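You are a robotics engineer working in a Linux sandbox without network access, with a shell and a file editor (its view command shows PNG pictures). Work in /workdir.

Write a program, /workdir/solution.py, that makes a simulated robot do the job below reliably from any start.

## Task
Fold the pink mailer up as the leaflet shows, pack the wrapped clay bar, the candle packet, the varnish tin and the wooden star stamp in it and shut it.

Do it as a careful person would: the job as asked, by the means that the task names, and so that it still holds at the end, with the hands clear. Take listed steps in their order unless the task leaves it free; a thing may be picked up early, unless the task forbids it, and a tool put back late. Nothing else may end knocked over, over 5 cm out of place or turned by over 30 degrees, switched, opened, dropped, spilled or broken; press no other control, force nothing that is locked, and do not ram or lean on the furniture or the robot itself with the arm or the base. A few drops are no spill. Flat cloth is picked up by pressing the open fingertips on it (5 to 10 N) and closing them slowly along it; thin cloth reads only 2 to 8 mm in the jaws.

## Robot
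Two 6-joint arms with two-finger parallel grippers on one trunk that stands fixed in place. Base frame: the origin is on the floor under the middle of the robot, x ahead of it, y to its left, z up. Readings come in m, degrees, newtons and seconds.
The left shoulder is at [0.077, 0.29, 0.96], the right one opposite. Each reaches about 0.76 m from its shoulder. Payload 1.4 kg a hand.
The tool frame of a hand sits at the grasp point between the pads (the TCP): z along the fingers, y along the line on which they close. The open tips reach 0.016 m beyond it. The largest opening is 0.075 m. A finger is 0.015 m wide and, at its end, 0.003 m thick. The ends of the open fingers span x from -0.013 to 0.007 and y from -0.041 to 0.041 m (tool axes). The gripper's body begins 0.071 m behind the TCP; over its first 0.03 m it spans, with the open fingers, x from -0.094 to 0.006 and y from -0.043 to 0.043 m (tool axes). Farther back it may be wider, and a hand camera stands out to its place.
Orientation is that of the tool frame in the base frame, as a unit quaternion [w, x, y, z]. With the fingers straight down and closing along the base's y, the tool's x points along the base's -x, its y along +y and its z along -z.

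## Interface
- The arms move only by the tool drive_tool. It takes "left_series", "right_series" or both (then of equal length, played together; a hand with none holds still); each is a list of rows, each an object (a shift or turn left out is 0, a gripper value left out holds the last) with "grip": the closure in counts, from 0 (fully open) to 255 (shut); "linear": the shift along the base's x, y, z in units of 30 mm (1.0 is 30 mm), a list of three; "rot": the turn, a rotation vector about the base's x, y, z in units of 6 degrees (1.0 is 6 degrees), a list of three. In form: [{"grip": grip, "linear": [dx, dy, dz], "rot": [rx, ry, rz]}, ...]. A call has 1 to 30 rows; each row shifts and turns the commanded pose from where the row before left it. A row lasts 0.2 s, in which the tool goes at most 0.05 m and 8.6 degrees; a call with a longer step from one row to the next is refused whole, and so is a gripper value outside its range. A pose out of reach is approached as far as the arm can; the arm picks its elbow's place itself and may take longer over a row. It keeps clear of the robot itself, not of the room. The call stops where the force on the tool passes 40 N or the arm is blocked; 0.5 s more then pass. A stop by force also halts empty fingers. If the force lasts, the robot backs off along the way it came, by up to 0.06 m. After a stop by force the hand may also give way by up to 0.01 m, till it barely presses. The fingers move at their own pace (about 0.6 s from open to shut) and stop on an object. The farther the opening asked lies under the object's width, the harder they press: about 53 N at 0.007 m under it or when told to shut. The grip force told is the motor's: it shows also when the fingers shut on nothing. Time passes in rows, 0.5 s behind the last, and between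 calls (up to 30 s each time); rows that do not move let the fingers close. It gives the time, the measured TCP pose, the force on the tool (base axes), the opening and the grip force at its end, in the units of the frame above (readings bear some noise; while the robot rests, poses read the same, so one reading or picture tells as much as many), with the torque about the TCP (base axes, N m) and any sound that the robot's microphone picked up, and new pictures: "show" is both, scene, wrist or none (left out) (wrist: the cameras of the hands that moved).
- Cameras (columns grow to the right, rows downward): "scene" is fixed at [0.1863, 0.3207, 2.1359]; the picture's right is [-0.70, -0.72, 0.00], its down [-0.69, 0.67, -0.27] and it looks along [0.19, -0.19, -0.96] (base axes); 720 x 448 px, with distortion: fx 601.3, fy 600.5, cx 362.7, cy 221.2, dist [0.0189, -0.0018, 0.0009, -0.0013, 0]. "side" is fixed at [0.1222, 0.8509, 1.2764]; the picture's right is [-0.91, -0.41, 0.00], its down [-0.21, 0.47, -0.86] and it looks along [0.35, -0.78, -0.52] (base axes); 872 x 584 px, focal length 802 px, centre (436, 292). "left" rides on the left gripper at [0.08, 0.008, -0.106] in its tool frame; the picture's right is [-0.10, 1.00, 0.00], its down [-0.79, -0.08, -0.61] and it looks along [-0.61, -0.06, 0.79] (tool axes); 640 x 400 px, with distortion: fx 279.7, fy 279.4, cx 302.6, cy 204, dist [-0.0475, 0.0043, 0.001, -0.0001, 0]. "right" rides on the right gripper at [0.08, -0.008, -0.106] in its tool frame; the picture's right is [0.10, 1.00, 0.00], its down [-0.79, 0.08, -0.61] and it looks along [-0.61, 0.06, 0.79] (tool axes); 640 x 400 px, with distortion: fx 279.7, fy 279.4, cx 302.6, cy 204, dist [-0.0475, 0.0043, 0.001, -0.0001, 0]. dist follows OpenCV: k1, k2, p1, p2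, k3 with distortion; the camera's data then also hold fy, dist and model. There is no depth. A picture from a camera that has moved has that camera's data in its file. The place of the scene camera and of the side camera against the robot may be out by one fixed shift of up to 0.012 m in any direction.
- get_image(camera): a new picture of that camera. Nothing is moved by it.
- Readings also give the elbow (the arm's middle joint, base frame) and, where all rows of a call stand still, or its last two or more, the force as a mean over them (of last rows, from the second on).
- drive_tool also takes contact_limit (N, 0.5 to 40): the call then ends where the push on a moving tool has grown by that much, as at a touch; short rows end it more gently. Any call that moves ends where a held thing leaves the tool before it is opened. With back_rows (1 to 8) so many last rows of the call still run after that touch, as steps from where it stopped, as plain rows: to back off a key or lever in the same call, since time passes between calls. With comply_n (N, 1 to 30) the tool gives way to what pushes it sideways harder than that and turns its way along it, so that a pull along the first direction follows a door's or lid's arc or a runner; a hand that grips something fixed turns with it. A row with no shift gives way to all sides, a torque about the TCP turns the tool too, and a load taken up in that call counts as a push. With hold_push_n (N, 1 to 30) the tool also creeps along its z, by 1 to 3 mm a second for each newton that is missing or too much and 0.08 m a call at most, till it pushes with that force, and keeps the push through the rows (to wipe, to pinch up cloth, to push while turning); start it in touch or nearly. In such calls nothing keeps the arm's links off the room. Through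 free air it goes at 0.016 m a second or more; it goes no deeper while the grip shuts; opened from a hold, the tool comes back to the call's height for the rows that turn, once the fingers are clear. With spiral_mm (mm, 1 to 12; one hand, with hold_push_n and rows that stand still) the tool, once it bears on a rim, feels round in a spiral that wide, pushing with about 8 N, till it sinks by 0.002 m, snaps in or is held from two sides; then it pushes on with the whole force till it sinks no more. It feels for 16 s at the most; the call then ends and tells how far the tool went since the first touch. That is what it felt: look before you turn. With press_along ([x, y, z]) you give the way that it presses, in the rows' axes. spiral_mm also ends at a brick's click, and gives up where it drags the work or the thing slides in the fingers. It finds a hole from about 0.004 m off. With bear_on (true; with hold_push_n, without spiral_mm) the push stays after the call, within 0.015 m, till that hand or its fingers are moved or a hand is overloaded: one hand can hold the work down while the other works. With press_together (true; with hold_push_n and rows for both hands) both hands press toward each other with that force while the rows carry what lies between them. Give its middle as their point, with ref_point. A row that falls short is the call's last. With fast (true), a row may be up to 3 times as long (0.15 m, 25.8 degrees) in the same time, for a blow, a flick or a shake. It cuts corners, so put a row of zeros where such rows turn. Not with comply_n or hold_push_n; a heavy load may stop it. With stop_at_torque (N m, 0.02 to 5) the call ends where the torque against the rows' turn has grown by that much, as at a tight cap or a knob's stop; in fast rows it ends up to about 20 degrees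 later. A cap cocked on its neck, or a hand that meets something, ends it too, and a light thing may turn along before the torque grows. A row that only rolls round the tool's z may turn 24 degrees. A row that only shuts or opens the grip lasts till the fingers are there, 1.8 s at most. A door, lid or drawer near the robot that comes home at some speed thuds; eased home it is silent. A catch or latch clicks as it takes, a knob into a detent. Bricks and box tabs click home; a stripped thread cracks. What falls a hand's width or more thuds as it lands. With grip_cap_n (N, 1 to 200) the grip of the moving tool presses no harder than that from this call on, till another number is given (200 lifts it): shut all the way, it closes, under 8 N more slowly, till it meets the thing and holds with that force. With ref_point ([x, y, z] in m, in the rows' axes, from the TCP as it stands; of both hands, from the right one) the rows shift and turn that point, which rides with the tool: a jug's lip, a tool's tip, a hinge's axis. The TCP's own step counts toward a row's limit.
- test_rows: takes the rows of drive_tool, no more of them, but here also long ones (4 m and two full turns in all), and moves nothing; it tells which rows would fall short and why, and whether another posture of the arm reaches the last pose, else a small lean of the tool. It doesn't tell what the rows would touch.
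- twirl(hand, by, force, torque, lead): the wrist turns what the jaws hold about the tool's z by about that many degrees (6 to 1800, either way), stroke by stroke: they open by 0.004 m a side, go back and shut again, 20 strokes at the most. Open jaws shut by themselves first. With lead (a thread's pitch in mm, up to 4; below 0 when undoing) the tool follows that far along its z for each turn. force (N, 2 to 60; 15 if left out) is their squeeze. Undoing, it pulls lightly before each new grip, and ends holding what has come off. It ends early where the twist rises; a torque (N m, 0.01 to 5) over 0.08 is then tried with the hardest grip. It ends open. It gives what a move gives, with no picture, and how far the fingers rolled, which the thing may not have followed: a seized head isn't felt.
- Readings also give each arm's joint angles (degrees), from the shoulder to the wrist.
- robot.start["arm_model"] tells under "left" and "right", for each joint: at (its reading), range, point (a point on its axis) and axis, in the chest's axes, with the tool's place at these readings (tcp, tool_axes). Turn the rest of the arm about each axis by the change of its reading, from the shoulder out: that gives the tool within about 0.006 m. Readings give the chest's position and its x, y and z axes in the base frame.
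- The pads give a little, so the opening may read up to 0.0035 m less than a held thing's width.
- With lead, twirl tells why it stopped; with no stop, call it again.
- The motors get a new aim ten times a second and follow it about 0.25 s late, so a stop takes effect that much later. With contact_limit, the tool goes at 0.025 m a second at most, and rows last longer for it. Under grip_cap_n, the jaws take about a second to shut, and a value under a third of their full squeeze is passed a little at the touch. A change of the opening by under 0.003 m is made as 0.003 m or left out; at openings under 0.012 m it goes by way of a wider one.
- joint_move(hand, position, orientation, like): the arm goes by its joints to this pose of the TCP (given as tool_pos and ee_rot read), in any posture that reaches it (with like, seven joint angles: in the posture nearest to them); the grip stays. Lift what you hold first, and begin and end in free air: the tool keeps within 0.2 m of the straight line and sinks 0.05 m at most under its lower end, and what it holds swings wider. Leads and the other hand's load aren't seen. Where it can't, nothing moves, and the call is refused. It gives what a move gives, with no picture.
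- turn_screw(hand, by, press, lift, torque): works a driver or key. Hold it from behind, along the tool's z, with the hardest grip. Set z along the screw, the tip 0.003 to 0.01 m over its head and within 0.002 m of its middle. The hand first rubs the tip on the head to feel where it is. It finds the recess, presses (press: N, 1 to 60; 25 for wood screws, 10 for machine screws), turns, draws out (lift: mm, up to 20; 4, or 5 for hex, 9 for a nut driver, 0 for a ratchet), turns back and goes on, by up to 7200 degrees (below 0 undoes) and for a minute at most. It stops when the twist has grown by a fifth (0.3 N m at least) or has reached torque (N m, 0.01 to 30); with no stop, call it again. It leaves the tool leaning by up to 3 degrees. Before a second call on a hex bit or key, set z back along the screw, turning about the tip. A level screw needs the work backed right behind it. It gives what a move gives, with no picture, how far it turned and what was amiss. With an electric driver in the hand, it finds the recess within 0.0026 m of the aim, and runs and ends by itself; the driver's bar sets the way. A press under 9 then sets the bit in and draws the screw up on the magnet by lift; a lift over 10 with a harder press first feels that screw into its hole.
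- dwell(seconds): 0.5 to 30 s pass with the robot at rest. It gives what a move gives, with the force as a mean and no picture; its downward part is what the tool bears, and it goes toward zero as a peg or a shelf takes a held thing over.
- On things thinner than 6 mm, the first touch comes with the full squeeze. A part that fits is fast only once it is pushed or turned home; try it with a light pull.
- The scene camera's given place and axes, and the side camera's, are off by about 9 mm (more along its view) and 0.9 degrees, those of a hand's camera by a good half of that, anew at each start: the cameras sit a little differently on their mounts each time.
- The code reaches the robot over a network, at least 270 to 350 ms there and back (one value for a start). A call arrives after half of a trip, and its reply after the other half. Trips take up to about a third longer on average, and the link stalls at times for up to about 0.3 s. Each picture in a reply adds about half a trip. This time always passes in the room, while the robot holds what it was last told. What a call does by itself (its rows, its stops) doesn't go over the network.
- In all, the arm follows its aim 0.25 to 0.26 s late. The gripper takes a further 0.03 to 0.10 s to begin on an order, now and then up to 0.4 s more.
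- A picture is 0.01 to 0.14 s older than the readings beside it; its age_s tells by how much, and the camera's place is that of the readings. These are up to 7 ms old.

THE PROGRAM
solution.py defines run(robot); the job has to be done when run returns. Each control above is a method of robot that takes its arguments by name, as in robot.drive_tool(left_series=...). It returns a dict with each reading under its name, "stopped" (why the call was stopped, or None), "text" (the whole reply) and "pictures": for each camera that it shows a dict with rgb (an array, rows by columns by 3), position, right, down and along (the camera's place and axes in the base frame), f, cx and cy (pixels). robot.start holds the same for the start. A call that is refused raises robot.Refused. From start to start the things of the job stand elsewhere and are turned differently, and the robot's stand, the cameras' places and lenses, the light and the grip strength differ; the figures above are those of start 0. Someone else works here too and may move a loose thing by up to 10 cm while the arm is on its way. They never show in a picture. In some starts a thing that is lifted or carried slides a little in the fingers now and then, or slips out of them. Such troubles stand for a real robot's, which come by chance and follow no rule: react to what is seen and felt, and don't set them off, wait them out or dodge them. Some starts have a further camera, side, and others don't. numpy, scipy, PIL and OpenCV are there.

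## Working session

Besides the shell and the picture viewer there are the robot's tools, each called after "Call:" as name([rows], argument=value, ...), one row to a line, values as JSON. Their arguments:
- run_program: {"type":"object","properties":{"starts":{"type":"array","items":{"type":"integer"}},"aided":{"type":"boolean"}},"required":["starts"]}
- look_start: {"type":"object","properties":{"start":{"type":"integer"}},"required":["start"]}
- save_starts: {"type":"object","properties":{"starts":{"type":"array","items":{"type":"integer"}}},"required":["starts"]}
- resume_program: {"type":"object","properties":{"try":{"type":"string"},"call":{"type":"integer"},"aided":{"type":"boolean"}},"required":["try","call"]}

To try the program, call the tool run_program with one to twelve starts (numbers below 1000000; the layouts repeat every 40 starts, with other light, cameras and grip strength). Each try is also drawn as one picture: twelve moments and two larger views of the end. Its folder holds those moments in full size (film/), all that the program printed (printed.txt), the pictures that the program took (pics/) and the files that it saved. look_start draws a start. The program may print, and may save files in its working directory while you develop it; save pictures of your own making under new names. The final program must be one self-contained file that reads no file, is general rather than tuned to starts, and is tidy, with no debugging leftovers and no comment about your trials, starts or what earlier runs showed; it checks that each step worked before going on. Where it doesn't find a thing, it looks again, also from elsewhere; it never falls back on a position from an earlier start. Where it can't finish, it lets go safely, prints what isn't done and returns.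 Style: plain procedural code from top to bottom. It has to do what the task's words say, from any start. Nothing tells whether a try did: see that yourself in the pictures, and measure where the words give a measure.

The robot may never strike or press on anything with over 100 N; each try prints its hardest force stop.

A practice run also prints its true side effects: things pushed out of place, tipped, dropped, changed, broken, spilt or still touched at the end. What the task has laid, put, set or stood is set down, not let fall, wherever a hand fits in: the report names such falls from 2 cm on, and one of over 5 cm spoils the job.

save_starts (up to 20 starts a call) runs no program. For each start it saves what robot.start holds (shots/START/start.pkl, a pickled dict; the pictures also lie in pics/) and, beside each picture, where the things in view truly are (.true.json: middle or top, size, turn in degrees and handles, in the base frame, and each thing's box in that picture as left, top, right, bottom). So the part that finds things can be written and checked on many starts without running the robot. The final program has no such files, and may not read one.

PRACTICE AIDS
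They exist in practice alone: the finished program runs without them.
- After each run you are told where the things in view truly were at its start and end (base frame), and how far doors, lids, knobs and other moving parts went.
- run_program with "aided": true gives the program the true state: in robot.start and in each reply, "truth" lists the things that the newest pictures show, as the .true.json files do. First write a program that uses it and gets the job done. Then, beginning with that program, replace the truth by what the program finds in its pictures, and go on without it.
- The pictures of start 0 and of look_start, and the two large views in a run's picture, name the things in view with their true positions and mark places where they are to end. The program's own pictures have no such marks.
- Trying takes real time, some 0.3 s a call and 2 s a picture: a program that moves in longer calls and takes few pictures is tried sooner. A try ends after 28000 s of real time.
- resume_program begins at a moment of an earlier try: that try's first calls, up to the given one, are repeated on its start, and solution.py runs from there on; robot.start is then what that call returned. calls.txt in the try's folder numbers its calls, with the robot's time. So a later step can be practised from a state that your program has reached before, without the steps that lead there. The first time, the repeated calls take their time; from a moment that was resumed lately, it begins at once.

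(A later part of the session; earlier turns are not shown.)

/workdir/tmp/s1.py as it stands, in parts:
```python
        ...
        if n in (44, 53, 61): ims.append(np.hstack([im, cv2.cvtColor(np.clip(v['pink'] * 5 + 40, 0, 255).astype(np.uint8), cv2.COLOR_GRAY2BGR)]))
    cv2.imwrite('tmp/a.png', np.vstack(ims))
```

Call:
run_program(starts=[340,369,341,352,363,374,385,396,347,358,377,390], aided=false)

```text
start 340: the program ran to its end; ended at 1299 s after 621 calls; force stops 1, the hardest at 40 N; side effects: none; picture: runs/106_start340/film.png
truly, at the start (base frame, m): pink mailer middle [0.416, -0.089, 0.741], turned -99.0 degrees; wrapped clay bar middle [0.344, 0.26, 0.749], turned -151.0 degrees; pink mailer inside top [0.42, -0.09, 0.743], turned -99.0 degrees; candle packet middle [0.558, 0.123, 0.749], turned -131.0 degrees; varnish tin middle [0.432, -0.368, 0.749], turned -175.0 degrees; wooden star stamp middle [0.506, -0.332, 0.749], turned 168.0 degrees; pink mailer left front ear middle [0.351, 0.038, 0.741], turned to -0.0 degrees (shut 90.0, open 0.0); pink mailer front wall middle [0.332, -0.076, 0.741], turned to 0.0 degrees (shut 90.0, open 0.0); pink mailer right front ear middle [0.315, -0.189, 0.741], turned to -0.0 degrees (shut 90.0, open 0.0); pink mailer left outer wall middle [0.436, 0.033, 0.741], turned to -0.0 degrees (shut 90.0, open 0.0); pink mailer left wall top middle [0.441, 0.065, 0.741], turned to 0.0 degrees (shut 90.0, open 0.0); pink mailer left inner wall middle [0.446, 0.097, 0.741], turned to 0.0 degrees (shut 90.0, open 0.0); pink mailer right outer wall middle [0.397, -0.21, 0.741], turned to -0.0 degrees (shut 90.0, open 0.0); pink mailer right wall top middle [0.392, -0.243, 0.741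], turned to 0.0 degrees (shut 90.0, open 0.0); pink mailer right inner wall middle [0.387, -0.275, 0.741], turned to 0.0 degrees (shut 90.0, open 0.0); pink mailer left back ear middle [0.518, 0.011, 0.741], turned to 0.0 degrees (shut 90.0, open 0.0)
truly, at the end (base frame, m): pink mailer middle [0.453, 0.004, 0.741], turned -68.0 degrees; wrapped clay bar middle [0.462, 0.042, 0.752], turned -68.0 degrees; pink mailer inside top [0.457, 0.005, 0.743], turned -68.0 degrees; candle packet middle [0.418, 0.024, 0.752], turned -73.0 degrees; varnish tin middle [0.49, -0.031, 0.752], turned -99.0 degrees; wooden star stamp middle [0.446, -0.049, 0.752], turned -158.0 degrees; roller hand crank middle [0.444, 0.638, 0.761], turned -82.0 degrees; roller side plate middle [0.56, 0.669, 0.758], turned -90.0 degrees; cheek rest middle [0.56, 0.665, 0.746], turned -90.0 degrees
truly, parts that move: pink mailer left front ear turns from 90 (shut) to 0 (open) degrees: -0 at the start, -10.9 to 171.6 on the way, 89.5 at the end; pink mailer front wall turns from 90 (shut) to 0 (open) degrees: 0 at the start, 0 to 140.1 on the way, 89.3 at the end; pink mailer right front ear turns from 90 (shut) to 0 (open) degrees: -0 at the start, -10.9 to 172 on the way, 89.5 at the end; pink mailer left outer wall turns from 90 (shut) to 0 (open) degrees: -0 at the start, -0 to 90.4 on the way, 89.5 at the end; pink mailer left wall top turns from 90 (shut) to 0 (open) degrees: 0 at the start, 0 to 88.6 on the way, 85.2 at the end; pink mailer left inner wall turns from 90 (shut) to 0 (open) degrees: 0 at the start, 0 to 112.9 on the way, 94.1 at the end; pink mailer right outer wall turns from 90 (shut) to 0 (open) degrees: -0 at the start, -0 to 90.4 on the way, 89.5 at the end; pink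 mailer right wall top turns from 90 (shut) to 0 (open) degrees: 0 at the start, 0 to 99.5 on the way, 88.4 at the end
The mailer is folded, packed and shut.

start 369: the program ran to its end; ended at 1545 s after 794 calls; force stops 1, the hardest at 40 N; side effects: none; picture: runs/106_start369/film.png
truly, at the start (base frame, m): pink mailer middle [0.398, -0.099, 0.741], turned -6.0 degrees; wrapped clay bar middle [0.494, 0.312, 0.749], turned 29.0 degrees; pink mailer inside top [0.399, -0.095, 0.743], turned -6.0 degrees; candle packet middle [0.519, 0.442, 0.749], turned 27.0 degrees; varnish tin middle [0.36, -0.276, 0.749], turned -77.0 degrees; wooden star stamp middle [0.628, -0.272, 0.749], turned -130.0 degrees; pink mailer left lid wing middle [0.312, 0.082, 0.741], turned to 0.0 degrees (shut 90.0, open 0.0); pink mailer lid middle [0.415, 0.071, 0.741], turned to -0.0 degrees (shut 90.0, open 0.0); pink mailer left back ear middle [0.293, -0.003, 0.741], turned to 0.0 degrees (shut 90.0, open 0.0); pink mailer tuck flap middle [0.424, 0.151, 0.741], turned to -0.0 degrees (shut 90.0, open 0.0); pink mailer back wall middle [0.407, -0.013, 0.741], turned to -0.0 degrees (shut 90.0, open 0.0); pink mailer left outer wall middle [0.276, -0.087, 0.741], turned to -0.0 degrees (shut 90.0, open 0.0); pink mailer left wall top middle [0.243, -0.083, 0.741], turned to -0.0 degrees (shut 90.0, open 0.0); pink mailer right lid wing middle [0.519, 0.061, 0.741], turned to 0.0 degrees (shut 90.0, open 0.0); pink mailer left inner wall middle [0.211, -0.08, 0.741], turned to -0.0 degrees (shut 90.0, open 0.0); pink mailer right back ear middle [0.521, -0.026, 0.741], turned to 0.0 degrees (shut 90.0, open 0.0)
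truly, at the end (base frame, m): pink mailer middle [0.414, -0.011, 0.741], turned -70.0 degrees; wrapped clay bar middle [0.419, 0.023, 0.752], turned 110.0 degrees; pink mailer inside top [0.418, -0.01, 0.743], turned -70.0 degrees; candle packet middle [0.37, 0.008, 0.752], turned 110.0 degrees; varnish tin middle [0.447, -0.044, 0.752], turned -21.0 degrees; wooden star stamp middle [0.402, -0.062, 0.752], turned -160.0 degrees
truly, parts that move: pink mailer left lid wing turns from 90 (shut) to 0 (open) degrees: 0 at the start, 0 to 172 on the way, 103.3 at the end; pink mailer lid turns from 90 (shut) to 0 (open) degrees: -0 at the start, -59.8 to 91.5 on the way, 91.5 at the end; pink mailer left back ear turns from 90 (shut) to 0 (open) degrees: 0 at the start, -6.1 to 146.2 on the way, 89.5 at the end; pink mailer tuck flap turns from 90 (shut) to 0 (open) degrees: -0 at the start, -5.8 to 131.5 on the way, 88.1 at the end; pink mailer back wall turns from 90 (shut) to 0 (open) degrees: -0 at the start, -0 to 140.4 on the way, 90.9 at the end; pink mailer left outer wall turns from 90 (shut) to 0 (open) degrees: -0 at the start, -0 to 90.4 on the way, 89.5 at the end; pink mailer left wall top turns from 90 (shut) to 0 (open) degrees: -0 at the start, -0 to 99.5 on the way, 88.2 at the end; pink mailer right lid wing turns from 90 (shut) to 0 (open) degrees: 0 at the start, 0 to 172 on the way, 99 at the end
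Setback: the candle packet is not where it was seen
Setback: the candle packet is not where it was seen
Setback: the candle packet is not where it was seen
Setback: a pose that the job needs is out of reach
Setback: a pose that the job needs is out of reach
Setback: the jaws have missed the star stamp
Setback: a move was cut short: out of reach
The mailer is folded, packed and shut.

start 341: the program ran to its end; ended at 1218 s after 588 calls; force stops 0; side effects: none; picture: runs/106_start341/film.png
truly, at the start (base frame, m): pink mailer middle [0.429, 0.08, 0.741], turned 106.0 degrees; wrapped clay bar middle [0.248, 0.319, 0.749], turned -41.0 degrees; pink mailer inside top [0.425, 0.079, 0.743], turned 106.0 degrees; candle packet middle [0.344, 0.371, 0.749], turned -175.0 degrees; varnish tin middle [0.252, -0.403, 0.749], turned 136.0 degrees; wooden star stamp middle [0.445, -0.278, 0.749], turned -177.0 degrees; pink mailer right back ear middle [0.315, 0.167, 0.741], turned to 0.0 degrees (shut 90.0, open 0.0); pink mailer right lid wing middle [0.235, 0.132, 0.741], turned to 0.0 degrees (shut 90.0, open 0.0); pink mailer back wall middle [0.346, 0.056, 0.741], turned to -0.0 degrees (shut 90.0, open 0.0); pink mailer right outer wall middle [0.394, 0.199, 0.741], turned to -0.0 degrees (shut 90.0, open 0.0); pink mailer right wall top middle [0.385, 0.23, 0.741], turned to 0.0 degrees (shut 90.0, open 0.0); pink mailer lid middle [0.265, 0.033, 0.741], turned to -0.0 degrees (shut 90.0, open 0.0); pink mailer left lid wing middle [0.294, -0.067, 0.741], turned to 0.0 degrees (shut 90.0, open 0.0); pink mailer right inner wall middle [0.376, 0.261, 0.741], turned to 0.0 degrees (shut 90.0, open 0.0); pink mailer tuck flap middle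 [0.188, 0.01, 0.741], turned to -0.0 degrees (shut 90.0, open 0.0); pink mailer left back ear middle [0.38, -0.054, 0.741], turned to 0.0 degrees (shut 90.0, open 0.0)
truly, at the end (base frame, m): pink mailer middle [0.44, 0.0, 0.741], turned -69.0 degrees; wrapped clay bar middle [0.441, 0.034, 0.752], turned -69.0 degrees; pink mailer inside top [0.443, 0.002, 0.743], turned -69.0 degrees; candle packet middle [0.397, 0.017, 0.752], turned 111.0 degrees; varnish tin middle [0.471, -0.034, 0.752], turned -126.0 degrees; wooden star stamp middle [0.425, -0.051, 0.752], turned -159.0 degrees; roller hand crank middle [0.344, 0.689, 0.761], turned -82.0 degrees; roller side plate middle [0.46, 0.719, 0.758], turned -90.0 degrees; cheek rest middle [0.46, 0.715, 0.746], turned -90.0 degrees
truly, parts that move: pink mailer right back ear turns from 90 (shut) to 0 (open) degrees: 0 at the start, -0.7 to 152.6 on the way, 89.5 at the end; pink mailer right lid wing turns from 90 (shut) to 0 (open) degrees: 0 at the start, 0 to 172 on the way, 99 at the end; pink mailer back wall turns from 90 (shut) to 0 (open) degrees: -0 at the start, -0.1 to 140.7 on the way, 91.1 at the end; pink mailer right outer wall turns from 90 (shut) to 0 (open) degrees: -0 at the start, -0.5 to 90.4 on the way, 89.5 at the end; pink mailer right wall top turns from 90 (shut) to 0 (open) degrees: 0 at the start, 0 to 99.5 on the way, 88.4 at the end; pink mailer lid turns from 90 (shut) to 0 (open) degrees: -0 at the start, -61.1 to 91.4 on the way, 91.3 at the end; pink mailer left lid wing turns from 90 (shut) to 0 (open) degrees: 0 at the start, 0 to 172 on the way, 103.3 at the end; pink mailer right inner wall turns from 90 (shut) to 0 (open) degrees: 0 at the start, 0 to 108.1 on the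 way, 90.9 at the end
The mailer is folded, packed and shut.

start 352: the program ran to its end; ended at 1331 s after 659 calls; force stops 0; side effects: none; picture: runs/106_start352/film.png
truly, at the start (base frame, m): pink mailer middle [0.361, -0.179, 0.741], turned -6.0 degrees; wrapped clay bar middle [0.277, 0.112, 0.749], turned 166.0 degrees; pink mailer inside top [0.361, -0.175, 0.743], turned -6.0 degrees; candle packet middle [0.369, 0.177, 0.749], turned 19.0 degrees; varnish tin middle [0.287, -0.373, 0.749], turned 93.0 degrees; wooden star stamp middle [0.392, -0.37, 0.749], turned -113.0 degrees; pink mailer left lid wing middle [0.277, 0.002, 0.741], turned to 0.0 degrees (shut 90.0, open 0.0); pink mailer left back ear middle [0.256, -0.083, 0.741], turned to 0.0 degrees (shut 90.0, open 0.0); pink mailer lid middle [0.38, -0.01, 0.741], turned to -0.0 degrees (shut 90.0, open 0.0); pink mailer left front ear middle [0.237, -0.251, 0.741], turned to -0.0 degrees (shut 90.0, open 0.0); pink mailer tuck flap middle [0.388, 0.07, 0.741], turned to -0.0 degrees (shut 90.0, open 0.0); pink mailer front wall middle [0.352, -0.265, 0.741], turned to 0.0 degrees (shut 90.0, open 0.0); pink mailer back wall middle [0.37, -0.094, 0.741], turned to -0.0 degrees (shut 90.0, open 0.0); pink mailer left outer wall middle [0.239, -0.166, 0.741], turned to -0.0 degrees (shut 90.0, open 0.0); pink mailer left wall top middle [0.206, -0.162, 0.741], turned to 0.0 degrees (shut 90.0, open 0.0); pink mailer left inner wall middle [0.174, -0.159, 0.741], turned to 0.0 degrees (shut 90.0, open 0.0)
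truly, at the end (base frame, m): pink mailer middle [0.425, -0.004, 0.741], turned -69.0 degrees; wrapped clay bar middle [0.439, 0.036, 0.752], turned 112.0 degrees; pink mailer inside top [0.429, -0.003, 0.743], turned -69.0 degrees; candle packet middle [0.393, 0.019, 0.752], turned 106.0 degrees; varnish tin middle [0.463, -0.038, 0.752], turned 177.0 degrees; wooden star stamp middle [0.418, -0.054, 0.752], turned -69.0 degrees; roller hand crank middle [0.344, 0.589, 0.761], turned -82.0 degrees; roller side plate middle [0.46, 0.619, 0.758], turned -90.0 degrees; cheek rest middle [0.46, 0.615, 0.746], turned -90.0 degrees; pink mailer left wall top middle [0.393, 0.08, 0.801], turned to 85.6 degrees (shut 90.0, open 0.0)
truly, parts that move: pink mailer left lid wing turns from 90 (shut) to 0 (open) degrees: 0 at the start, 0 to 172 on the way, 103.2 at the end; pink mailer left back ear turns from 90 (shut) to 0 (open) degrees: 0 at the start, -0.8 to 149.5 on the way, 89.5 at the end; pink mailer lid turns from 90 (shut) to 0 (open) degrees: -0 at the start, -61.4 to 91.5 on the way, 91.5 at the end; pink mailer left front ear turns from 90 (shut) to 0 (open) degrees: -0 at the start, -19.4 to 172 on the way, 89.5 at the end; pink mailer tuck flap turns from 90 (shut) to 0 (open) degrees: -0 at the start, -4.9 to 128.7 on the way, 88.1 at the end; pink mailer front wall turns from 90 (shut) to 0 (open) degrees: 0 at the start, 0 to 143.9 on the way, 89.4 at the end; pink mailer back wall turns from 90 (shut) to 0 (open) degrees: -0 at the start, -0 to 140.6 on the way, 90.9 at the end; pink mailer left outer wall turns from 90 (shut) to 0 (open) degrees: -0 at the start, -0 to 90.4 on the way, 89.5 at the end
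Setback: the clay bar has slipped out of the jaws
Setback: the clay bar has slipped out of the jaws
Setback: the star stamp has slipped out of the jaws
The mailer is folded, packed and shut.

start 363: the program ran to its end; ended at 1251 s after 601 calls; force stops 0; side effects: none; picture: runs/106_start363/film.png
truly, at the start (base frame, m): pink mailer middle [0.378, -0.062, 0.741], turned -104.0 degrees; wrapped clay bar middle [0.477, 0.336, 0.749], turned 65.0 degrees; pink mailer inside top [0.382, -0.063, 0.743], turned -104.0 degrees; candle packet middle [0.522, 0.149, 0.749], turned -167.0 degrees; varnish tin middle [0.474, -0.356, 0.749], turned 78.0 degrees; wooden star stamp middle [0.252, -0.297, 0.749], turned 94.0 degrees; pink mailer right outer wall middle [0.347, -0.181, 0.741], turned to -0.0 degrees (shut 90.0, open 0.0); pink mailer right wall top middle [0.339, -0.213, 0.741], turned to 0.0 degrees (shut 90.0, open 0.0); pink mailer right inner wall middle [0.331, -0.244, 0.741], turned to 0.0 degrees (shut 90.0, open 0.0); pink mailer right front ear middle [0.267, -0.152, 0.741], turned to -0.0 degrees (shut 90.0, open 0.0); pink mailer right back ear middle [0.431, -0.195, 0.741], turned to 0.0 degrees (shut 90.0, open 0.0); roller hand crank middle [0.394, 0.639, 0.761], turned -82.0 degrees; pink mailer front wall middle [0.295, -0.041, 0.741], turned to 0.0 degrees (shut 90.0, open 0.0); pink mailer back wall middle [0.461, -0.084, 0.741], turned to -0.0 degrees (shut 90.0, open 0.0); pink mailer right lid wing middle [0.518, -0.205, 0.741], turned to 0.0 degrees (shut 90.0, open 0.0); pink mailer lid middle [0.543, -0.105, 0.741], turned to -0.0 degrees (shut 90.0, open 0.0)
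truly, at the end (base frame, m): pink mailer middle [0.436, -0.007, 0.741], turned -69.0 degrees; wrapped clay bar middle [0.447, 0.031, 0.752], turned 111.0 degrees; pink mailer inside top [0.44, -0.006, 0.743], turned -69.0 degrees; candle packet middle [0.399, 0.014, 0.752], turned -69.0 degrees; varnish tin middle [0.47, -0.041, 0.752], turned 108.0 degrees; wooden star stamp middle [0.426, -0.058, 0.752], turned -69.0 degrees; roller hand crank middle [0.394, 0.639, 0.761], turned -82.0 degrees; roller side plate middle [0.51, 0.669, 0.758], turned -90.0 degrees; cheek rest middle [0.51, 0.665, 0.746], turned -90.0 degrees
truly, parts that move: pink mailer right outer wall turns from 90 (shut) to 0 (open) degrees: -0 at the start, -0.2 to 90.4 on the way, 89.5 at the end; pink mailer right wall top turns from 90 (shut) to 0 (open) degrees: 0 at the start, 0 to 99.5 on the way, 88.1 at the end; pink mailer right inner wall turns from 90 (shut) to 0 (open) degrees: 0 at the start, 0 to 107.5 on the way, 91.2 at the end; pink mailer right front ear turns from 90 (shut) to 0 (open) degrees: -0 at the start, -20.7 to 172 on the way, 89.5 at the end; pink mailer right back ear turns from 90 (shut) to 0 (open) degrees: 0 at the start, -0.7 to 148.4 on the way, 89.5 at the end; pink mailer front wall turns from 90 (shut) to 0 (open) degrees: 0 at the start, 0 to 144.3 on the way, 89.4 at the end; pink mailer back wall turns from 90 (shut) to 0 (open) degrees: -0 at the start, -0 to 140.2 on the way, 90.9 at the end; pink mailer right lid wing turns from 90 (shut) to 0 (open) degrees: 0 at the start, 0 to 172 on the way, 99.2 at the end
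Setback: the jaws have missed the star stamp
The mailer is folded, packed and shut.

start 374: the program ran to its end; ended at 1265 s after 602 calls; force stops 0; side effects: none; picture: runs/106_start374/film.png
truly, at the start (base frame, m): pink mailer middle [0.384, 0.127, 0.741], turned -173.0 degrees; wrapped clay bar middle [0.264, 0.26, 0.749], turned -75.0 degrees; pink mailer inside top [0.385, 0.123, 0.743], turned -173.0 degrees; candle packet middle [0.317, 0.373, 0.749], turned 96.0 degrees; varnish tin middle [0.326, -0.214, 0.749], turned -162.0 degrees; wooden star stamp middle [0.247, -0.155, 0.749], turned -35.0 degrees; pink mailer right lid wing middle [0.302, -0.056, 0.741], turned to 0.0 degrees (shut 90.0, open 0.0); pink mailer right back ear middle [0.28, 0.029, 0.741], turned to 0.0 degrees (shut 90.0, open 0.0); pink mailer lid middle [0.405, -0.042, 0.741], turned to -0.0 degrees (shut 90.0, open 0.0); pink mailer right outer wall middle [0.262, 0.112, 0.741], turned to -0.0 degrees (shut 90.0, open 0.0); pink mailer right wall top middle [0.229, 0.108, 0.741], turned to -0.0 degrees (shut 90.0, open 0.0); pink mailer back wall middle [0.394, 0.041, 0.741], turned to -0.0 degrees (shut 90.0, open 0.0); pink mailer right inner wall middle [0.197, 0.104, 0.741], turned to -0.0 degrees (shut 90.0, open 0.0); pink mailer tuck flap middle [0.414, -0.123, 0.741], turned to -0.0 degrees (shut 90.0, open 0.0); pink mailer right front ear middle [0.26, 0.197, 0.741], turned to -0.0 degrees (shut 90.0, open 0.0); pink mailer front wall middle [0.374, 0.212, 0.741], turned to 0.0 degrees (shut 90.0, open 0.0)
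truly, at the end (base frame, m): pink mailer middle [0.429, -0.003, 0.741], turned -70.0 degrees; wrapped clay bar middle [0.436, 0.034, 0.752], turned 110.0 degrees; pink mailer inside top [0.432, -0.001, 0.743], turned -70.0 degrees; candle packet middle [0.391, 0.021, 0.752], turned 110.0 degrees; varnish tin middle [0.461, -0.038, 0.752], turned -108.0 degrees; wooden star stamp middle [0.413, -0.057, 0.752], turned 20.0 degrees; roller hand crank middle [0.394, 0.739, 0.761], turned -82.0 degrees
truly, parts that move: pink mailer right lid wing turns from 90 (shut) to 0 (open) degrees: 0 at the start, 0 to 172 on the way, 99.6 at the end; pink mailer right back ear turns from 90 (shut) to 0 (open) degrees: 0 at the start, -7.2 to 147.6 on the way, 89.5 at the end; pink mailer lid turns from 90 (shut) to 0 (open) degrees: -0 at the start, -61.5 to 91.5 on the way, 91.5 at the end; pink mailer right outer wall turns from 90 (shut) to 0 (open) degrees: -0 at the start, -0.6 to 90.4 on the way, 89.5 at the end; pink mailer right wall top turns from 90 (shut) to 0 (open) degrees: -0 at the start, -0 to 99.5 on the way, 88.2 at the end; pink mailer back wall turns from 90 (shut) to 0 (open) degrees: -0 at the start, -0 to 141.2 on the way, 90.9 at the end; pink mailer right inner wall turns from 90 (shut) to 0 (open) degrees: -0 at the start, -0 to 110.5 on the way, 91.1 at the end; pink mailer tuck flap turns from 90 (shut) to 0 (open) degrees: -0 at the start, -5 to 132.9 on the way, 88.1 at the end
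The mailer is folded, packed and shut.

start 385: the program ran to its end; ended at 1172 s after 574 calls; force stops 0; side effects: none; picture: runs/106_start385/film.png
truly, at the start (base frame, m): pink mailer middle [0.369, -0.062, 0.741], turned -17.0 degrees; wrapped clay bar middle [0.212, 0.202, 0.749], turned -49.0 degrees; pink mailer inside top [0.37, -0.058, 0.743], turned -17.0 degrees; candle packet middle [0.29, 0.376, 0.749], turned -154.0 degrees; varnish tin middle [0.378, -0.442, 0.749], turned -126.0 degrees; wooden star stamp middle [0.385, -0.265, 0.749], turned 66.0 degrees; pink mailer left lid wing middle [0.32, 0.132, 0.741], turned to 0.0 degrees (shut 90.0, open 0.0); pink mailer left back ear middle [0.283, 0.053, 0.741], turned to 0.0 degrees (shut 90.0, open 0.0); pink mailer lid middle [0.418, 0.101, 0.741], turned to -0.0 degrees (shut 90.0, open 0.0); pink mailer back wall middle [0.394, 0.02, 0.741], turned to -0.0 degrees (shut 90.0, open 0.0); pink mailer left outer wall middle [0.251, -0.026, 0.741], turned to -0.0 degrees (shut 90.0, open 0.0); pink mailer tuck flap middle [0.442, 0.178, 0.741], turned to -0.0 degrees (shut 90.0, open 0.0); pink mailer front wall middle [0.343, -0.144, 0.741], turned to 0.0 degrees (shut 90.0, open 0.0); pink mailer left wall top middle [0.219, -0.016, 0.741], turned to 0.0 degrees (shut 90.0, open 0.0); pink mailer left front ear middle [0.234, -0.109, 0.741], turned to -0.0 degrees (shut 90.0, open 0.0); pink mailer left inner wall middle [0.189, -0.007, 0.741], turned to 0.0 degrees (shut 90.0, open 0.0)
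truly, at the end (base frame, m): pink mailer middle [0.433, 0.002, 0.741], turned -68.0 degrees; wrapped clay bar middle [0.437, 0.038, 0.752], turned -68.0 degrees; pink mailer inside top [0.437, 0.003, 0.743], turned -68.0 degrees; candle packet middle [0.396, 0.022, 0.752], turned -67.0 degrees; varnish tin middle [0.466, -0.033, 0.752], turned -86.0 degrees; wooden star stamp middle [0.424, -0.052, 0.752], turned -159.0 degrees; roller hand crank middle [0.344, 0.689, 0.761], turned -82.0 degrees; roller side plate middle [0.46, 0.719, 0.758], turned -90.0 degrees; cheek rest middle [0.46, 0.715, 0.746], turned -90.0 degrees
truly, parts that move: pink mailer left lid wing turns from 90 (shut) to 0 (open) degrees: 0 at the start, 0 to 172 on the way, 103.2 at the end; pink mailer left back ear turns from 90 (shut) to 0 (open) degrees: 0 at the start, -0.7 to 152.1 on the way, 89.5 at the end; pink mailer lid turns from 90 (shut) to 0 (open) degrees: -0 at the start, -61.5 to 91.5 on the way, 91.5 at the end; pink mailer back wall turns from 90 (shut) to 0 (open) degrees: -0 at the start, -0 to 141.3 on the way, 90.9 at the end; pink mailer left outer wall turns from 90 (shut) to 0 (open) degrees: -0 at the start, -0 to 90.4 on the way, 89.5 at the end; pink mailer tuck flap turns from 90 (shut) to 0 (open) degrees: -0 at the start, -3.7 to 130.7 on the way, 88.1 at the end; pink mailer front wall turns from 90 (shut) to 0 (open) degrees: 0 at the start, 0 to 142.7 on the way, 89.4 at the end; pink mailer left wall top turns from 90 (shut) to 0 (open) degrees: 0 at the start, 0 to 99.4 on the way, 88.4 at the end
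The mailer is folded, packed and shut.

start 396: the program ran to its end; ended at 1219 s after 604 calls; force stops 1, the hardest at 40 N; side effects: none; picture: runs/106_start396/film.png
truly, at the start (base frame, m): pink mailer middle [0.445, 0.007, 0.741], turned -113.0 degrees; wrapped clay bar middle [0.461, 0.266, 0.749], turned 21.0 degrees; pink mailer inside top [0.449, 0.006, 0.743], turned -113.0 degrees; candle packet middle [0.573, 0.275, 0.749], turned -92.0 degrees; varnish tin middle [0.458, -0.342, 0.749], turned -175.0 degrees; wooden star stamp middle [0.537, -0.373, 0.749], turned -170.0 degrees; pink mailer right front ear middle [0.323, -0.066, 0.741], turned to -0.0 degrees (shut 90.0, open 0.0); pink mailer right inner wall middle [0.372, -0.166, 0.741], turned to 0.0 degrees (shut 90.0, open 0.0); pink mailer right wall top middle [0.385, -0.137, 0.741], turned to 0.0 degrees (shut 90.0, open 0.0); pink mailer right outer wall middle [0.398, -0.106, 0.741], turned to -0.0 degrees (shut 90.0, open 0.0); pink mailer right back ear middle [0.479, -0.132, 0.741], turned to 0.0 degrees (shut 90.0, open 0.0); pink mailer front wall middle [0.366, 0.04, 0.741], turned to 0.0 degrees (shut 90.0, open 0.0); roller hand crank middle [0.494, 0.638, 0.761], turned -82.0 degrees; pink mailer back wall middle [0.525, -0.026, 0.741], turned to -0.0 degrees (shut 90.0, open 0.0); pink mailer right lid wing middle [0.563, -0.155, 0.741], turned to 0.0 degrees (shut 90.0, open 0.0); pink mailer left front ear middle [0.412, 0.146, 0.741], turned to -0.0 degrees (shut 90.0, open 0.0)
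truly, at the end (base frame, m): pink mailer middle [0.429, 0.001, 0.741], turned -68.0 degrees; wrapped clay bar middle [0.438, 0.036, 0.752], turned 111.0 degrees; pink mailer inside top [0.432, 0.002, 0.743], turned -68.0 degrees; candle packet middle [0.396, 0.02, 0.752], turned -71.0 degrees; varnish tin middle [0.468, -0.03, 0.752], turned -156.0 degrees; wooden star stamp middle [0.422, -0.049, 0.752], turned -158.0 degrees
truly, parts that move: pink mailer right front ear turns from 90 (shut) to 0 (open) degrees: -0 at the start, -17.2 to 172 on the way, 89.5 at the end; pink mailer right inner wall turns from 90 (shut) to 0 (open) degrees: 0 at the start, 0 to 106.3 on the way, 90 at the end; pink mailer right wall top turns from 90 (shut) to 0 (open) degrees: 0 at the start, 0 to 99.5 on the way, 89.3 at the end; pink mailer right outer wall turns from 90 (shut) to 0 (open) degrees: -0 at the start, -0 to 90.4 on the way, 89.5 at the end; pink mailer right back ear turns from 90 (shut) to 0 (open) degrees: 0 at the start, -7 to 148.8 on the way, 89.5 at the end; pink mailer front wall turns from 90 (shut) to 0 (open) degrees: 0 at the start, 0 to 142.9 on the way, 89.4 at the end; pink mailer back wall turns from 90 (shut) to 0 (open) degrees: -0 at the start, -0 to 141.1 on the way, 90.9 at the end; pink mailer right lid wing turns from 90 (shut) to 0 (open) degrees: 0 at the start, 0 to 172 on the way, 99 at the end
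Setback: the varnish tin has slipped out of the jaws
The mailer is folded, packed and shut.

start 347: the program ran to its end; ended at 1204 s after 576 calls; force stops 0; side effects: none; picture: runs/106_start347/film.png
truly, at the start (base frame, m): pink mailer middle [0.395, -0.176, 0.741], turned -56.0 degrees; wrapped clay bar middle [0.448, 0.209, 0.749], turned -82.0 degrees; pink mailer inside top [0.399, -0.174, 0.743], turned -56.0 degrees; candle packet middle [0.365, 0.207, 0.749], turned 179.0 degrees; varnish tin middle [0.542, -0.438, 0.749], turned 87.0 degrees; wooden star stamp middle [0.317, -0.49, 0.749], turned -43.0 degrees; pink mailer left inner wall middle [0.29, -0.021, 0.741], turned to 0.0 degrees (shut 90.0, open 0.0); pink mailer left wall top middle [0.308, -0.047, 0.741], turned to 0.0 degrees (shut 90.0, open 0.0); pink mailer left outer wall middle [0.326, -0.075, 0.741], turned to -0.0 degrees (shut 90.0, open 0.0); pink mailer left back ear middle [0.401, -0.034, 0.741], turned to 0.0 degrees (shut 90.0, open 0.0); pink mailer left front ear middle [0.261, -0.129, 0.741], turned to -0.0 degrees (shut 90.0, open 0.0); pink mailer left lid wing middle [0.479, 0.005, 0.741], turned to 0.0 degrees (shut 90.0, open 0.0); pink mailer back wall middle [0.467, -0.128, 0.741], turned to -0.0 degrees (shut 90.0, open 0.0); pink mailer front wall middle [0.324, -0.225, 0.741], turned to 0.0 degrees (shut 90.0, open 0.0); pink mailer lid middle [0.537, -0.081, 0.741], turned to -0.0 degrees (shut 90.0, open 0.0); pink mailer right front ear middle [0.39, -0.319, 0.741], turned to -0.0 degrees (shut 90.0, open 0.0)
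truly, at the end (base frame, m): pink mailer middle [0.444, 0.012, 0.741], turned -67.0 degrees; wrapped clay bar middle [0.456, 0.05, 0.752], turned 115.0 degrees; pink mailer inside top [0.448, 0.013, 0.743], turned -67.0 degrees; candle packet middle [0.411, 0.03, 0.752], turned -67.0 degrees; varnish tin middle [0.487, -0.017, 0.752], turned 125.0 degrees; wooden star stamp middle [0.434, -0.039, 0.752], turned 23.0 degrees; roller hand crank middle [0.444, 0.589, 0.761], turned -82.0 degrees; roller side plate middle [0.56, 0.619, 0.758], turned -90.0 degrees; cheek rest middle [0.56, 0.615, 0.746], turned -90.0 degrees
truly, parts that move: pink mailer left inner wall turns from 90 (shut) to 0 (open) degrees: 0 at the start, 0 to 106.6 on the way, 90.9 at the end; pink mailer left wall top turns from 90 (shut) to 0 (open) degrees: 0 at the start, 0 to 99.5 on the way, 88.4 at the end; pink mailer left outer wall turns from 90 (shut) to 0 (open) degrees: -0 at the start, -0 to 90.4 on the way, 89.5 at the end; pink mailer left back ear turns from 90 (shut) to 0 (open) degrees: 0 at the start, -1.3 to 148.5 on the way, 89.5 at the end; pink mailer left front ear turns from 90 (shut) to 0 (open) degrees: -0 at the start, -8.8 to 172 on the way, 89.5 at the end; pink mailer left lid wing turns from 90 (shut) to 0 (open) degrees: 0 at the start, 0 to 172 on the way, 103.3 at the end; pink mailer back wall turns from 90 (shut) to 0 (open) degrees: -0 at the start, -0 to 141.4 on the way, 90.9 at the end; pink mailer front wall turns from 90 (shut) to 0 (open) degrees: 0 at the start, -0.4 to 142.1 on the way, 89.4 at the end
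The mailer is folded, packed and shut.

start 358: the program ran to its end; ended at 1507 s after 746 calls; force stops 0; side effects: none; picture: runs/106_start358/film.png
truly, at the start (base frame, m): pink mailer middle [0.467, -0.057, 0.741], turned 180.0 degrees; wrapped clay bar middle [0.369, 0.179, 0.749], turned -84.0 degrees; pink mailer inside top [0.467, -0.061, 0.743], turned 180.0 degrees; candle packet middle [0.451, 0.111, 0.749], turned 16.0 degrees; varnish tin middle [0.54, -0.389, 0.749], turned 165.0 degrees; wooden star stamp middle [0.454, -0.382, 0.749], turned -24.0 degrees; pink mailer right lid wing middle [0.363, -0.228, 0.741], turned to 0.0 degrees (shut 90.0, open 0.0); roller hand crank middle [0.494, 0.589, 0.761], turned -82.0 degrees; pink mailer right back ear middle [0.352, -0.142, 0.741], turned to 0.0 degrees (shut 90.0, open 0.0); pink mailer lid middle [0.467, -0.228, 0.741], turned to -0.0 degrees (shut 90.0, open 0.0); pink mailer tuck flap middle [0.466, -0.309, 0.741], turned to -0.0 degrees (shut 90.0, open 0.0); pink mailer back wall middle [0.467, -0.144, 0.741], turned to -0.0 degrees (shut 90.0, open 0.0); pink mailer right wall top middle [0.311, -0.057, 0.741], turned to -0.0 degrees (shut 90.0, open 0.0); pink mailer right inner wall middle [0.279, -0.057, 0.741], turned to -0.0 degrees (shut 90.0, open 0.0); pink mailer right outer wall middle [0.344, -0.057, 0.741], turned to -0.0 degrees (shut 90.0, open 0.0); roller side plate middle [0.61, 0.619, 0.758], turned -90.0 degrees
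truly, at the end (base frame, m): pink mailer middle [0.43, -0.01, 0.741], turned -67.0 degrees; wrapped clay bar middle [0.435, 0.029, 0.752], turned 113.0 degrees; pink mailer inside top [0.433, -0.008, 0.743], turned -67.0 degrees; candle packet middle [0.39, 0.008, 0.752], turned 109.0 degrees; varnish tin middle [0.464, -0.043, 0.752], turned -105.0 degrees; wooden star stamp middle [0.414, -0.063, 0.752], turned 113.0 degrees; roller hand crank middle [0.494, 0.589, 0.761], turned -82.0 degrees
truly, parts that move: pink mailer right lid wing turns from 90 (shut) to 0 (open) degrees: 0 at the start, 0 to 172 on the way, 99.3 at the end; pink mailer right back ear turns from 90 (shut) to 0 (open) degrees: 0 at the start, -6.7 to 146.7 on the way, 89.5 at the end; pink mailer lid turns from 90 (shut) to 0 (open) degrees: -0 at the start, -60.9 to 91.5 on the way, 91.5 at the end; pink mailer tuck flap turns from 90 (shut) to 0 (open) degrees: -0 at the start, -4.8 to 126.1 on the way, 88.1 at the end; pink mailer back wall turns from 90 (shut) to 0 (open) degrees: -0 at the start, -0 to 140.9 on the way, 90.9 at the end; pink mailer right wall top turns from 90 (shut) to 0 (open) degrees: -0 at the start, -0.1 to 99.5 on the way, 88.6 at the end; pink mailer right inner wall turns from 90 (shut) to 0 (open) degrees: -0 at the start, -0 to 107.9 on the way, 90.7 at the end; pink mailer right outer wall turns from 90 (shut) to 0 (open) degrees: -0 at the start, -2.1 to 90.4 on the way, 89.5 at the end
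Setback: the jaws have missed the candle packet
Setback: the back wall is not held upright
Setback: the lid's flaps have not stayed folded
The mailer is folded, packed and shut.

start 377: the program ran to its end; ended at 1348 s after 655 calls; force stops 0; side effects: none; picture: runs/106_start377/film.png
truly, at the start (base frame, m): pink mailer middle [0.313, -0.055, 0.741], turned -79.0 degrees; wrapped clay bar middle [0.426, 0.222, 0.749], turned -68.0 degrees; pink mailer inside top [0.317, -0.054, 0.743], turned -79.0 degrees; candle packet middle [0.516, 0.188, 0.749], turned -52.0 degrees; varnish tin middle [0.483, -0.236, 0.749], turned 69.0 degrees; wooden star stamp middle [0.417, -0.368, 0.749], turned -144.0 degrees; pink mailer right wall top middle [0.343, -0.208, 0.741], turned to 0.0 degrees (shut 90.0, open 0.0); pink mailer right inner wall middle [0.349, -0.239, 0.741], turned to 0.0 degrees (shut 90.0, open 0.0); pink mailer right outer wall middle [0.337, -0.176, 0.741], turned to -0.0 degrees (shut 90.0, open 0.0); pink mailer right front ear middle [0.252, -0.184, 0.741], turned to -0.0 degrees (shut 90.0, open 0.0); pink mailer right back ear middle [0.418, -0.151, 0.741], turned to 0.0 degrees (shut 90.0, open 0.0); pink mailer left outer wall middle [0.289, 0.066, 0.741], turned to -0.0 degrees (shut 90.0, open 0.0); pink mailer left wall top middle [0.283, 0.098, 0.741], turned to 0.0 degrees (shut 90.0, open 0.0); pink mailer left inner wall middle [0.276, 0.13, 0.741], turned to 0.0 degrees (shut 90.0, open 0.0); pink mailer left front ear middle [0.207, 0.041, 0.741], turned to -0.0 degrees (shut 90.0, open 0.0); pink mailer front wall middle [0.229, -0.072, 0.741], turned to 0.0 degrees (shut 90.0, open 0.0)
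truly, at the end (base frame, m): pink mailer middle [0.433, -0.008, 0.741], turned -70.0 degrees; wrapped clay bar middle [0.444, 0.029, 0.752], turned 110.0 degrees; pink mailer inside top [0.437, -0.007, 0.743], turned -70.0 degrees; candle packet middle [0.398, 0.014, 0.752], turned 109.0 degrees; varnish tin middle [0.469, -0.042, 0.752], turned 111.0 degrees; wooden star stamp middle [0.425, -0.056, 0.752], turned -160.0 degrees
truly, parts that move: pink mailer right wall top turns from 90 (shut) to 0 (open) degrees: 0 at the start, 0 to 99.2 on the way, 87.8 at the end; pink mailer right inner wall turns from 90 (shut) to 0 (open) degrees: 0 at the start, 0 to 110.5 on the way, 91.5 at the end; pink mailer right outer wall turns from 90 (shut) to 0 (open) degrees: -0 at the start, -0 to 90.4 on the way, 89.5 at the end; pink mailer right front ear turns from 90 (shut) to 0 (open) degrees: -0 at the start, -16.8 to 172 on the way, 89.5 at the end; pink mailer right back ear turns from 90 (shut) to 0 (open) degrees: 0 at the start, -0.9 to 149.1 on the way, 89.5 at the end; pink mailer left outer wall turns from 90 (shut) to 0 (open) degrees: -0 at the start, -0 to 90.4 on the way, 89.5 at the end; pink mailer left wall top turns from 90 (shut) to 0 (open) degrees: 0 at the start, 0 to 98.9 on the way, 88.9 at the end; pink mailer left inner wall turns from 90 (shut) to 0 (open) degrees: 0 at the start, 0 to 105.8 on the way, 90.4 at the end
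Setback: the clay bar has slipped out of the jaws
Setback: the varnish tin has slipped out of the jaws
The mailer is folded, packed and shut.

start 390: the program ran to its end; ended at 1255 s after 593 calls; force stops 0; side effects: none; picture: runs/106_start390/film.png
truly, at the start (base frame, m): pink mailer middle [0.462, -0.069, 0.741], turned 147.0 degrees; wrapped clay bar middle [0.428, 0.216, 0.749], turned -23.0 degrees; pink mailer inside top [0.46, -0.073, 0.743], turned 147.0 degrees; candle packet middle [0.339, 0.2, 0.749], turned 89.0 degrees; varnish tin middle [0.665, -0.344, 0.749], turned 127.0 degrees; wooden star stamp middle [0.427, -0.48, 0.749], turned -126.0 degrees; pink mailer right inner wall middle [0.304, 0.033, 0.741], turned to 0.0 degrees (shut 90.0, open 0.0); pink mailer right wall top middle [0.331, 0.015, 0.741], turned to 0.0 degrees (shut 90.0, open 0.0); pink mailer right outer wall middle [0.359, -0.002, 0.741], turned to -0.0 degrees (shut 90.0, open 0.0); pink mailer right front ear middle [0.412, 0.064, 0.741], turned to -0.0 degrees (shut 90.0, open 0.0); pink mailer right back ear middle [0.32, -0.078, 0.741], turned to 0.0 degrees (shut 90.0, open 0.0); pink mailer right lid wing middle [0.282, -0.157, 0.741], turned to 0.0 degrees (shut 90.0, open 0.0); pink mailer tuck flap middle [0.326, -0.28, 0.741], turned to -0.0 degrees (shut 90.0, open 0.0); pink mailer front wall middle [0.509, 0.003, 0.741], turned to 0.0 degrees (shut 90.0, open 0.0); pink mailer back wall middle [0.415, -0.142, 0.741], turned to -0.0 degrees (shut 90.0, open 0.0); pink mailer left lid wing middle [0.456, -0.269, 0.741], turned to 0.0 degrees (shut 90.0, open 0.0)
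truly, at the end (base frame, m): pink mailer middle [0.424, 0.0, 0.741], turned -68.0 degrees; wrapped clay bar middle [0.431, 0.036, 0.752], turned 114.0 degrees; pink mailer inside top [0.428, 0.001, 0.743], turned -68.0 degrees; candle packet middle [0.392, 0.017, 0.752], turned -72.0 degrees; varnish tin middle [0.46, -0.034, 0.752], turned -164.0 degrees; wooden star stamp middle [0.413, -0.055, 0.752], turned -68.0 degrees; roller hand crank middle [0.444, 0.588, 0.761], turned -82.0 degrees; roller side plate middle [0.56, 0.619, 0.758], turned -90.0 degrees; cheek rest middle [0.56, 0.615, 0.746], turned -90.0 degrees
truly, parts that move: pink mailer right inner wall turns from 90 (shut) to 0 (open) degrees: 0 at the start, 0 to 105.2 on the way, 90 at the end; pink mailer right wall top turns from 90 (shut) to 0 (open) degrees: 0 at the start, 0 to 99.5 on the way, 89.3 at the end; pink mailer right outer wall turns from 90 (shut) to 0 (open) degrees: -0 at the start, -0.9 to 90.4 on the way, 89.5 at the end; pink mailer right front ear turns from 90 (shut) to 0 (open) degrees: -0 at the start, -15.5 to 172 on the way, 89.5 at the end; pink mailer right back ear turns from 90 (shut) to 0 (open) degrees: 0 at the start, -7.1 to 148.8 on the way, 89.5 at the end; pink mailer right lid wing turns from 90 (shut) to 0 (open) degrees: 0 at the start, 0 to 172 on the way, 99.2 at the end; pink mailer tuck flap turns from 90 (shut) to 0 (open) degrees: -0 at the start, -5 to 129.9 on the way, 88.1 at the end; pink mailer front wall turns from 90 (shut) to 0 (open) degrees: 0 at the start, -0.7 to 142.4 on the way, 89.4 at the end
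The mailer is folded, packed and shut.
```

```bash
cd /workdir && ls runs/106_start340 && ls runs/106_start340/film && ls runs/106_start340/pics | tail -5; for d in runs/106_start*; do echo "== $d"; cat $d/printed.txt; done; cat dev/mosaic.py
```

```text
calls.txt
film
film.png
pics
printed.txt
solution.py
00_0s.png
01_126s.png
02_276s.png
03_497s.png
04_705s.png
05_882s.png
06_929s.png
07_999s.png
08_1079s.png
09_1130s.png
10_1221s.png
11_1299s.png
660_right.png
661_right.json
661_right.png
662_scene.json
662_scene.png
== runs/106_start340
The mailer is folded, packed and shut.
== runs/106_start341
The mailer is folded, packed and shut.
== runs/106_start347
The mailer is folded, packed and shut.
== runs/106_start352
Setback: the clay bar has slipped out of the jaws
Setback: the clay bar has slipped out of the jaws
Setback: the star stamp has slipped out of the jaws
The mailer is folded, packed and shut.
== runs/106_start358
Setback: the jaws have missed the candle packet
Setback: the back wall is not held upright
Setback: the lid's flaps have not stayed folded
The mailer is folded, packed and shut.
== runs/106_start363
Setback: the jaws have missed the star stamp
The mailer is folded, packed and shut.
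== runs/106_start369
Setback: the candle packet is not where it was seen
Setback: the candle packet is not where it was seen
Setback: the candle packet is not where it was seen
Setback: a pose that the job needs is out of reach
Setback: a pose that the job needs is out of reach
Setback: the jaws have missed the star stamp
Setback: a move was cut short: out of reach
The mailer is folded, packed and shut.
== runs/106_start374
The mailer is folded, packed and shut.
== runs/106_start377
Setback: the clay bar has slipped out of the jaws
Setback: the varnish tin has slipped out of the jaws
The mailer is folded, packed and shut.
== runs/106_start385
The mailer is folded, packed and shut.
== runs/106_start390
The mailer is folded, packed and shut.
== runs/106_start396
Setback: the varnish tin has slipped out of the jaws
The mailer is folded, packed and shut.
import sys,cv2,numpy as np
# usage: out cols scale [crop x0,y0,x1,y1 or -] files...
out,cols,sc,crop=sys.argv[1],int(sys.argv[2]),float(sys.argv[3]),sys.argv[4]
ims=[]
for f in sys.argv[5:]:
    im=cv2.imread(f)
    if crop!='-':
        a=[int(x) for x in crop.split(',')]; im=im[a[1]:a[3],a[0]:a[2]]
    im=cv2.resize(im,None,fx=sc,fy=sc,interpolation=cv2.INTER_AREA if sc<1 else cv2.INTER_CUBIC)
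    cv2.putText(im,f.split('/')[-1][:-4],(4,16),0,0.55,(0,255,255),1,cv2.LINE_AA); ims.append(im)
H=max(i.shape[0] for i in ims);W=max(i.shape[1] for i in ims)
ims=[cv2.copyMakeBorder(i,0,H-i.shape[0],0,W-i.shape[1],0) for i in ims]
while len(ims)%cols: ims.append(np.zeros_like(ims[0]))
cv2.imwrite(out,np.vstack([np.hstack(ims[i:i+cols]) for i in range(0,len(ims),cols)]))
```

View /workdir/runs/106_start369/film.png

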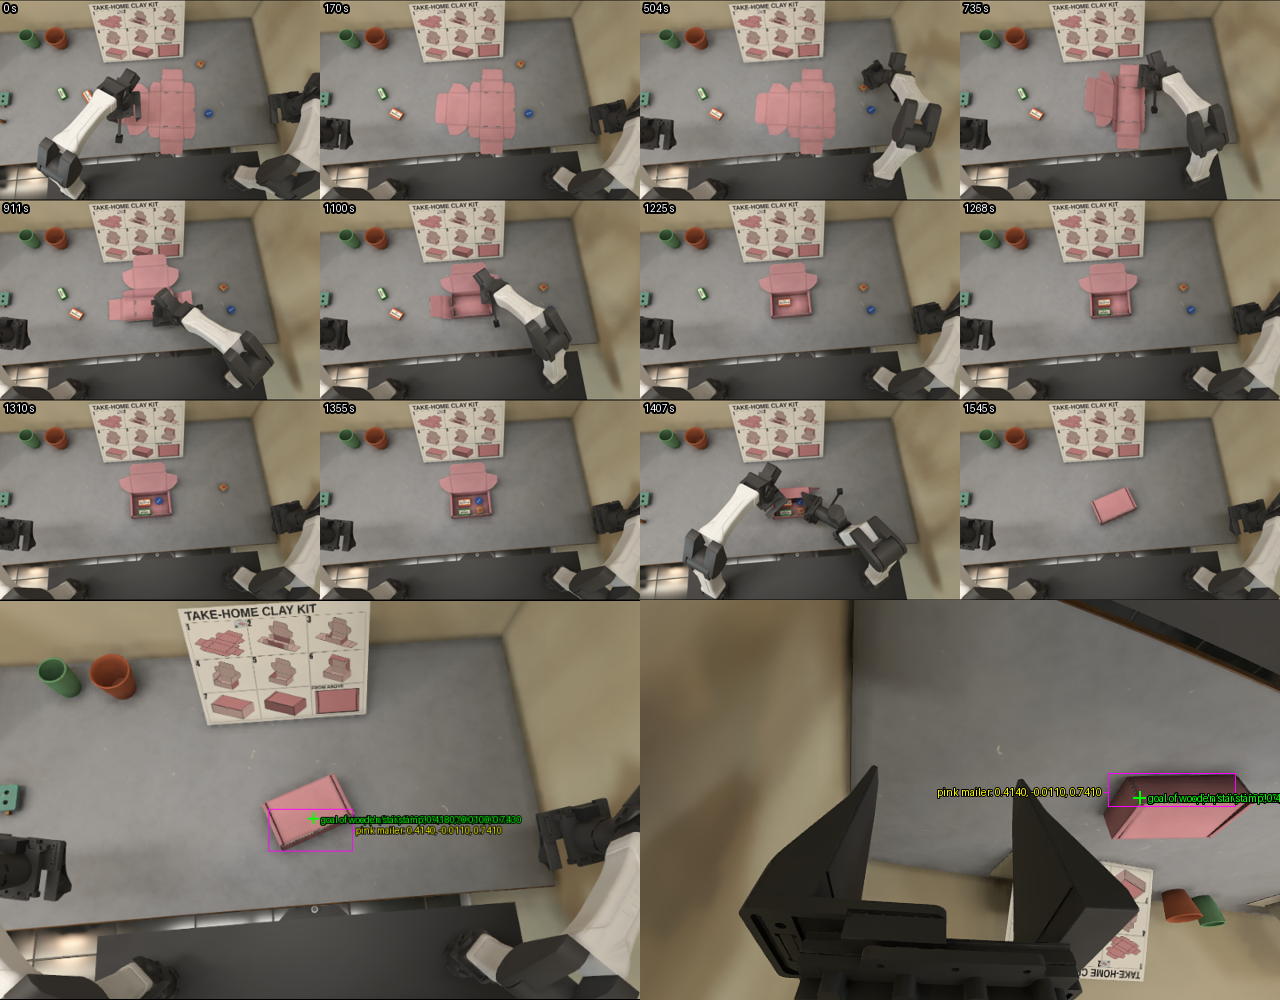

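```bash
cd /workdir && export OMP_NUM_THREADS=1; python3 - <<'E'
import cv2,glob,numpy as np
ims=[];ims2=[]
for s in [340,369,341,352,363,374,385,396,347,358,377,390]:
    f=sorted(glob.glob(f'runs/106_start{s}/pics/*_right.png'),key=lambda p:int(p.split('/')[-1].split('_')[0]))[-1]
    im=cv2.imread(f)[60:300,160:460]
    im=cv2.resize(im,None,fx=1.2,fy=1.2,interpolation=cv2.INTER_CUBIC)
    cv2.putText(im,str(s),(4,18),0,0.6,(0,255,255),2);ims.append(im)
    f=sorted(glob.glob(f'runs/106_start{s}/film/*.png'))[-1]
    im=cv2.imread(f); im=cv2.resize(im,(400,int(400*im.shape[0]/im.shape[1])),interpolation=cv2.INTER_AREA)
    cv2.putText(im,str(s),(4,18),0,0.6,(0,255,255),2);ims2.append(im)
cv2.imwrite('tmp/a.png',np.vstack([np.hstack(ims[i:i+4]) for i in (0,4,8)]))
H=max(i.shape[0] for i in ims2)
ims2=[cv2.copyMakeBorder(i,0,H-i.shape[0],0,0,0) for i in ims2]
cv2.imwrite('tmp/b.png',np.vstack([np.hstack(ims2[i:i+4]) for i in (0,4,8)]))
E
cmp solution.py runs/106_start340/solution.py && echo same
```

```text
same
```

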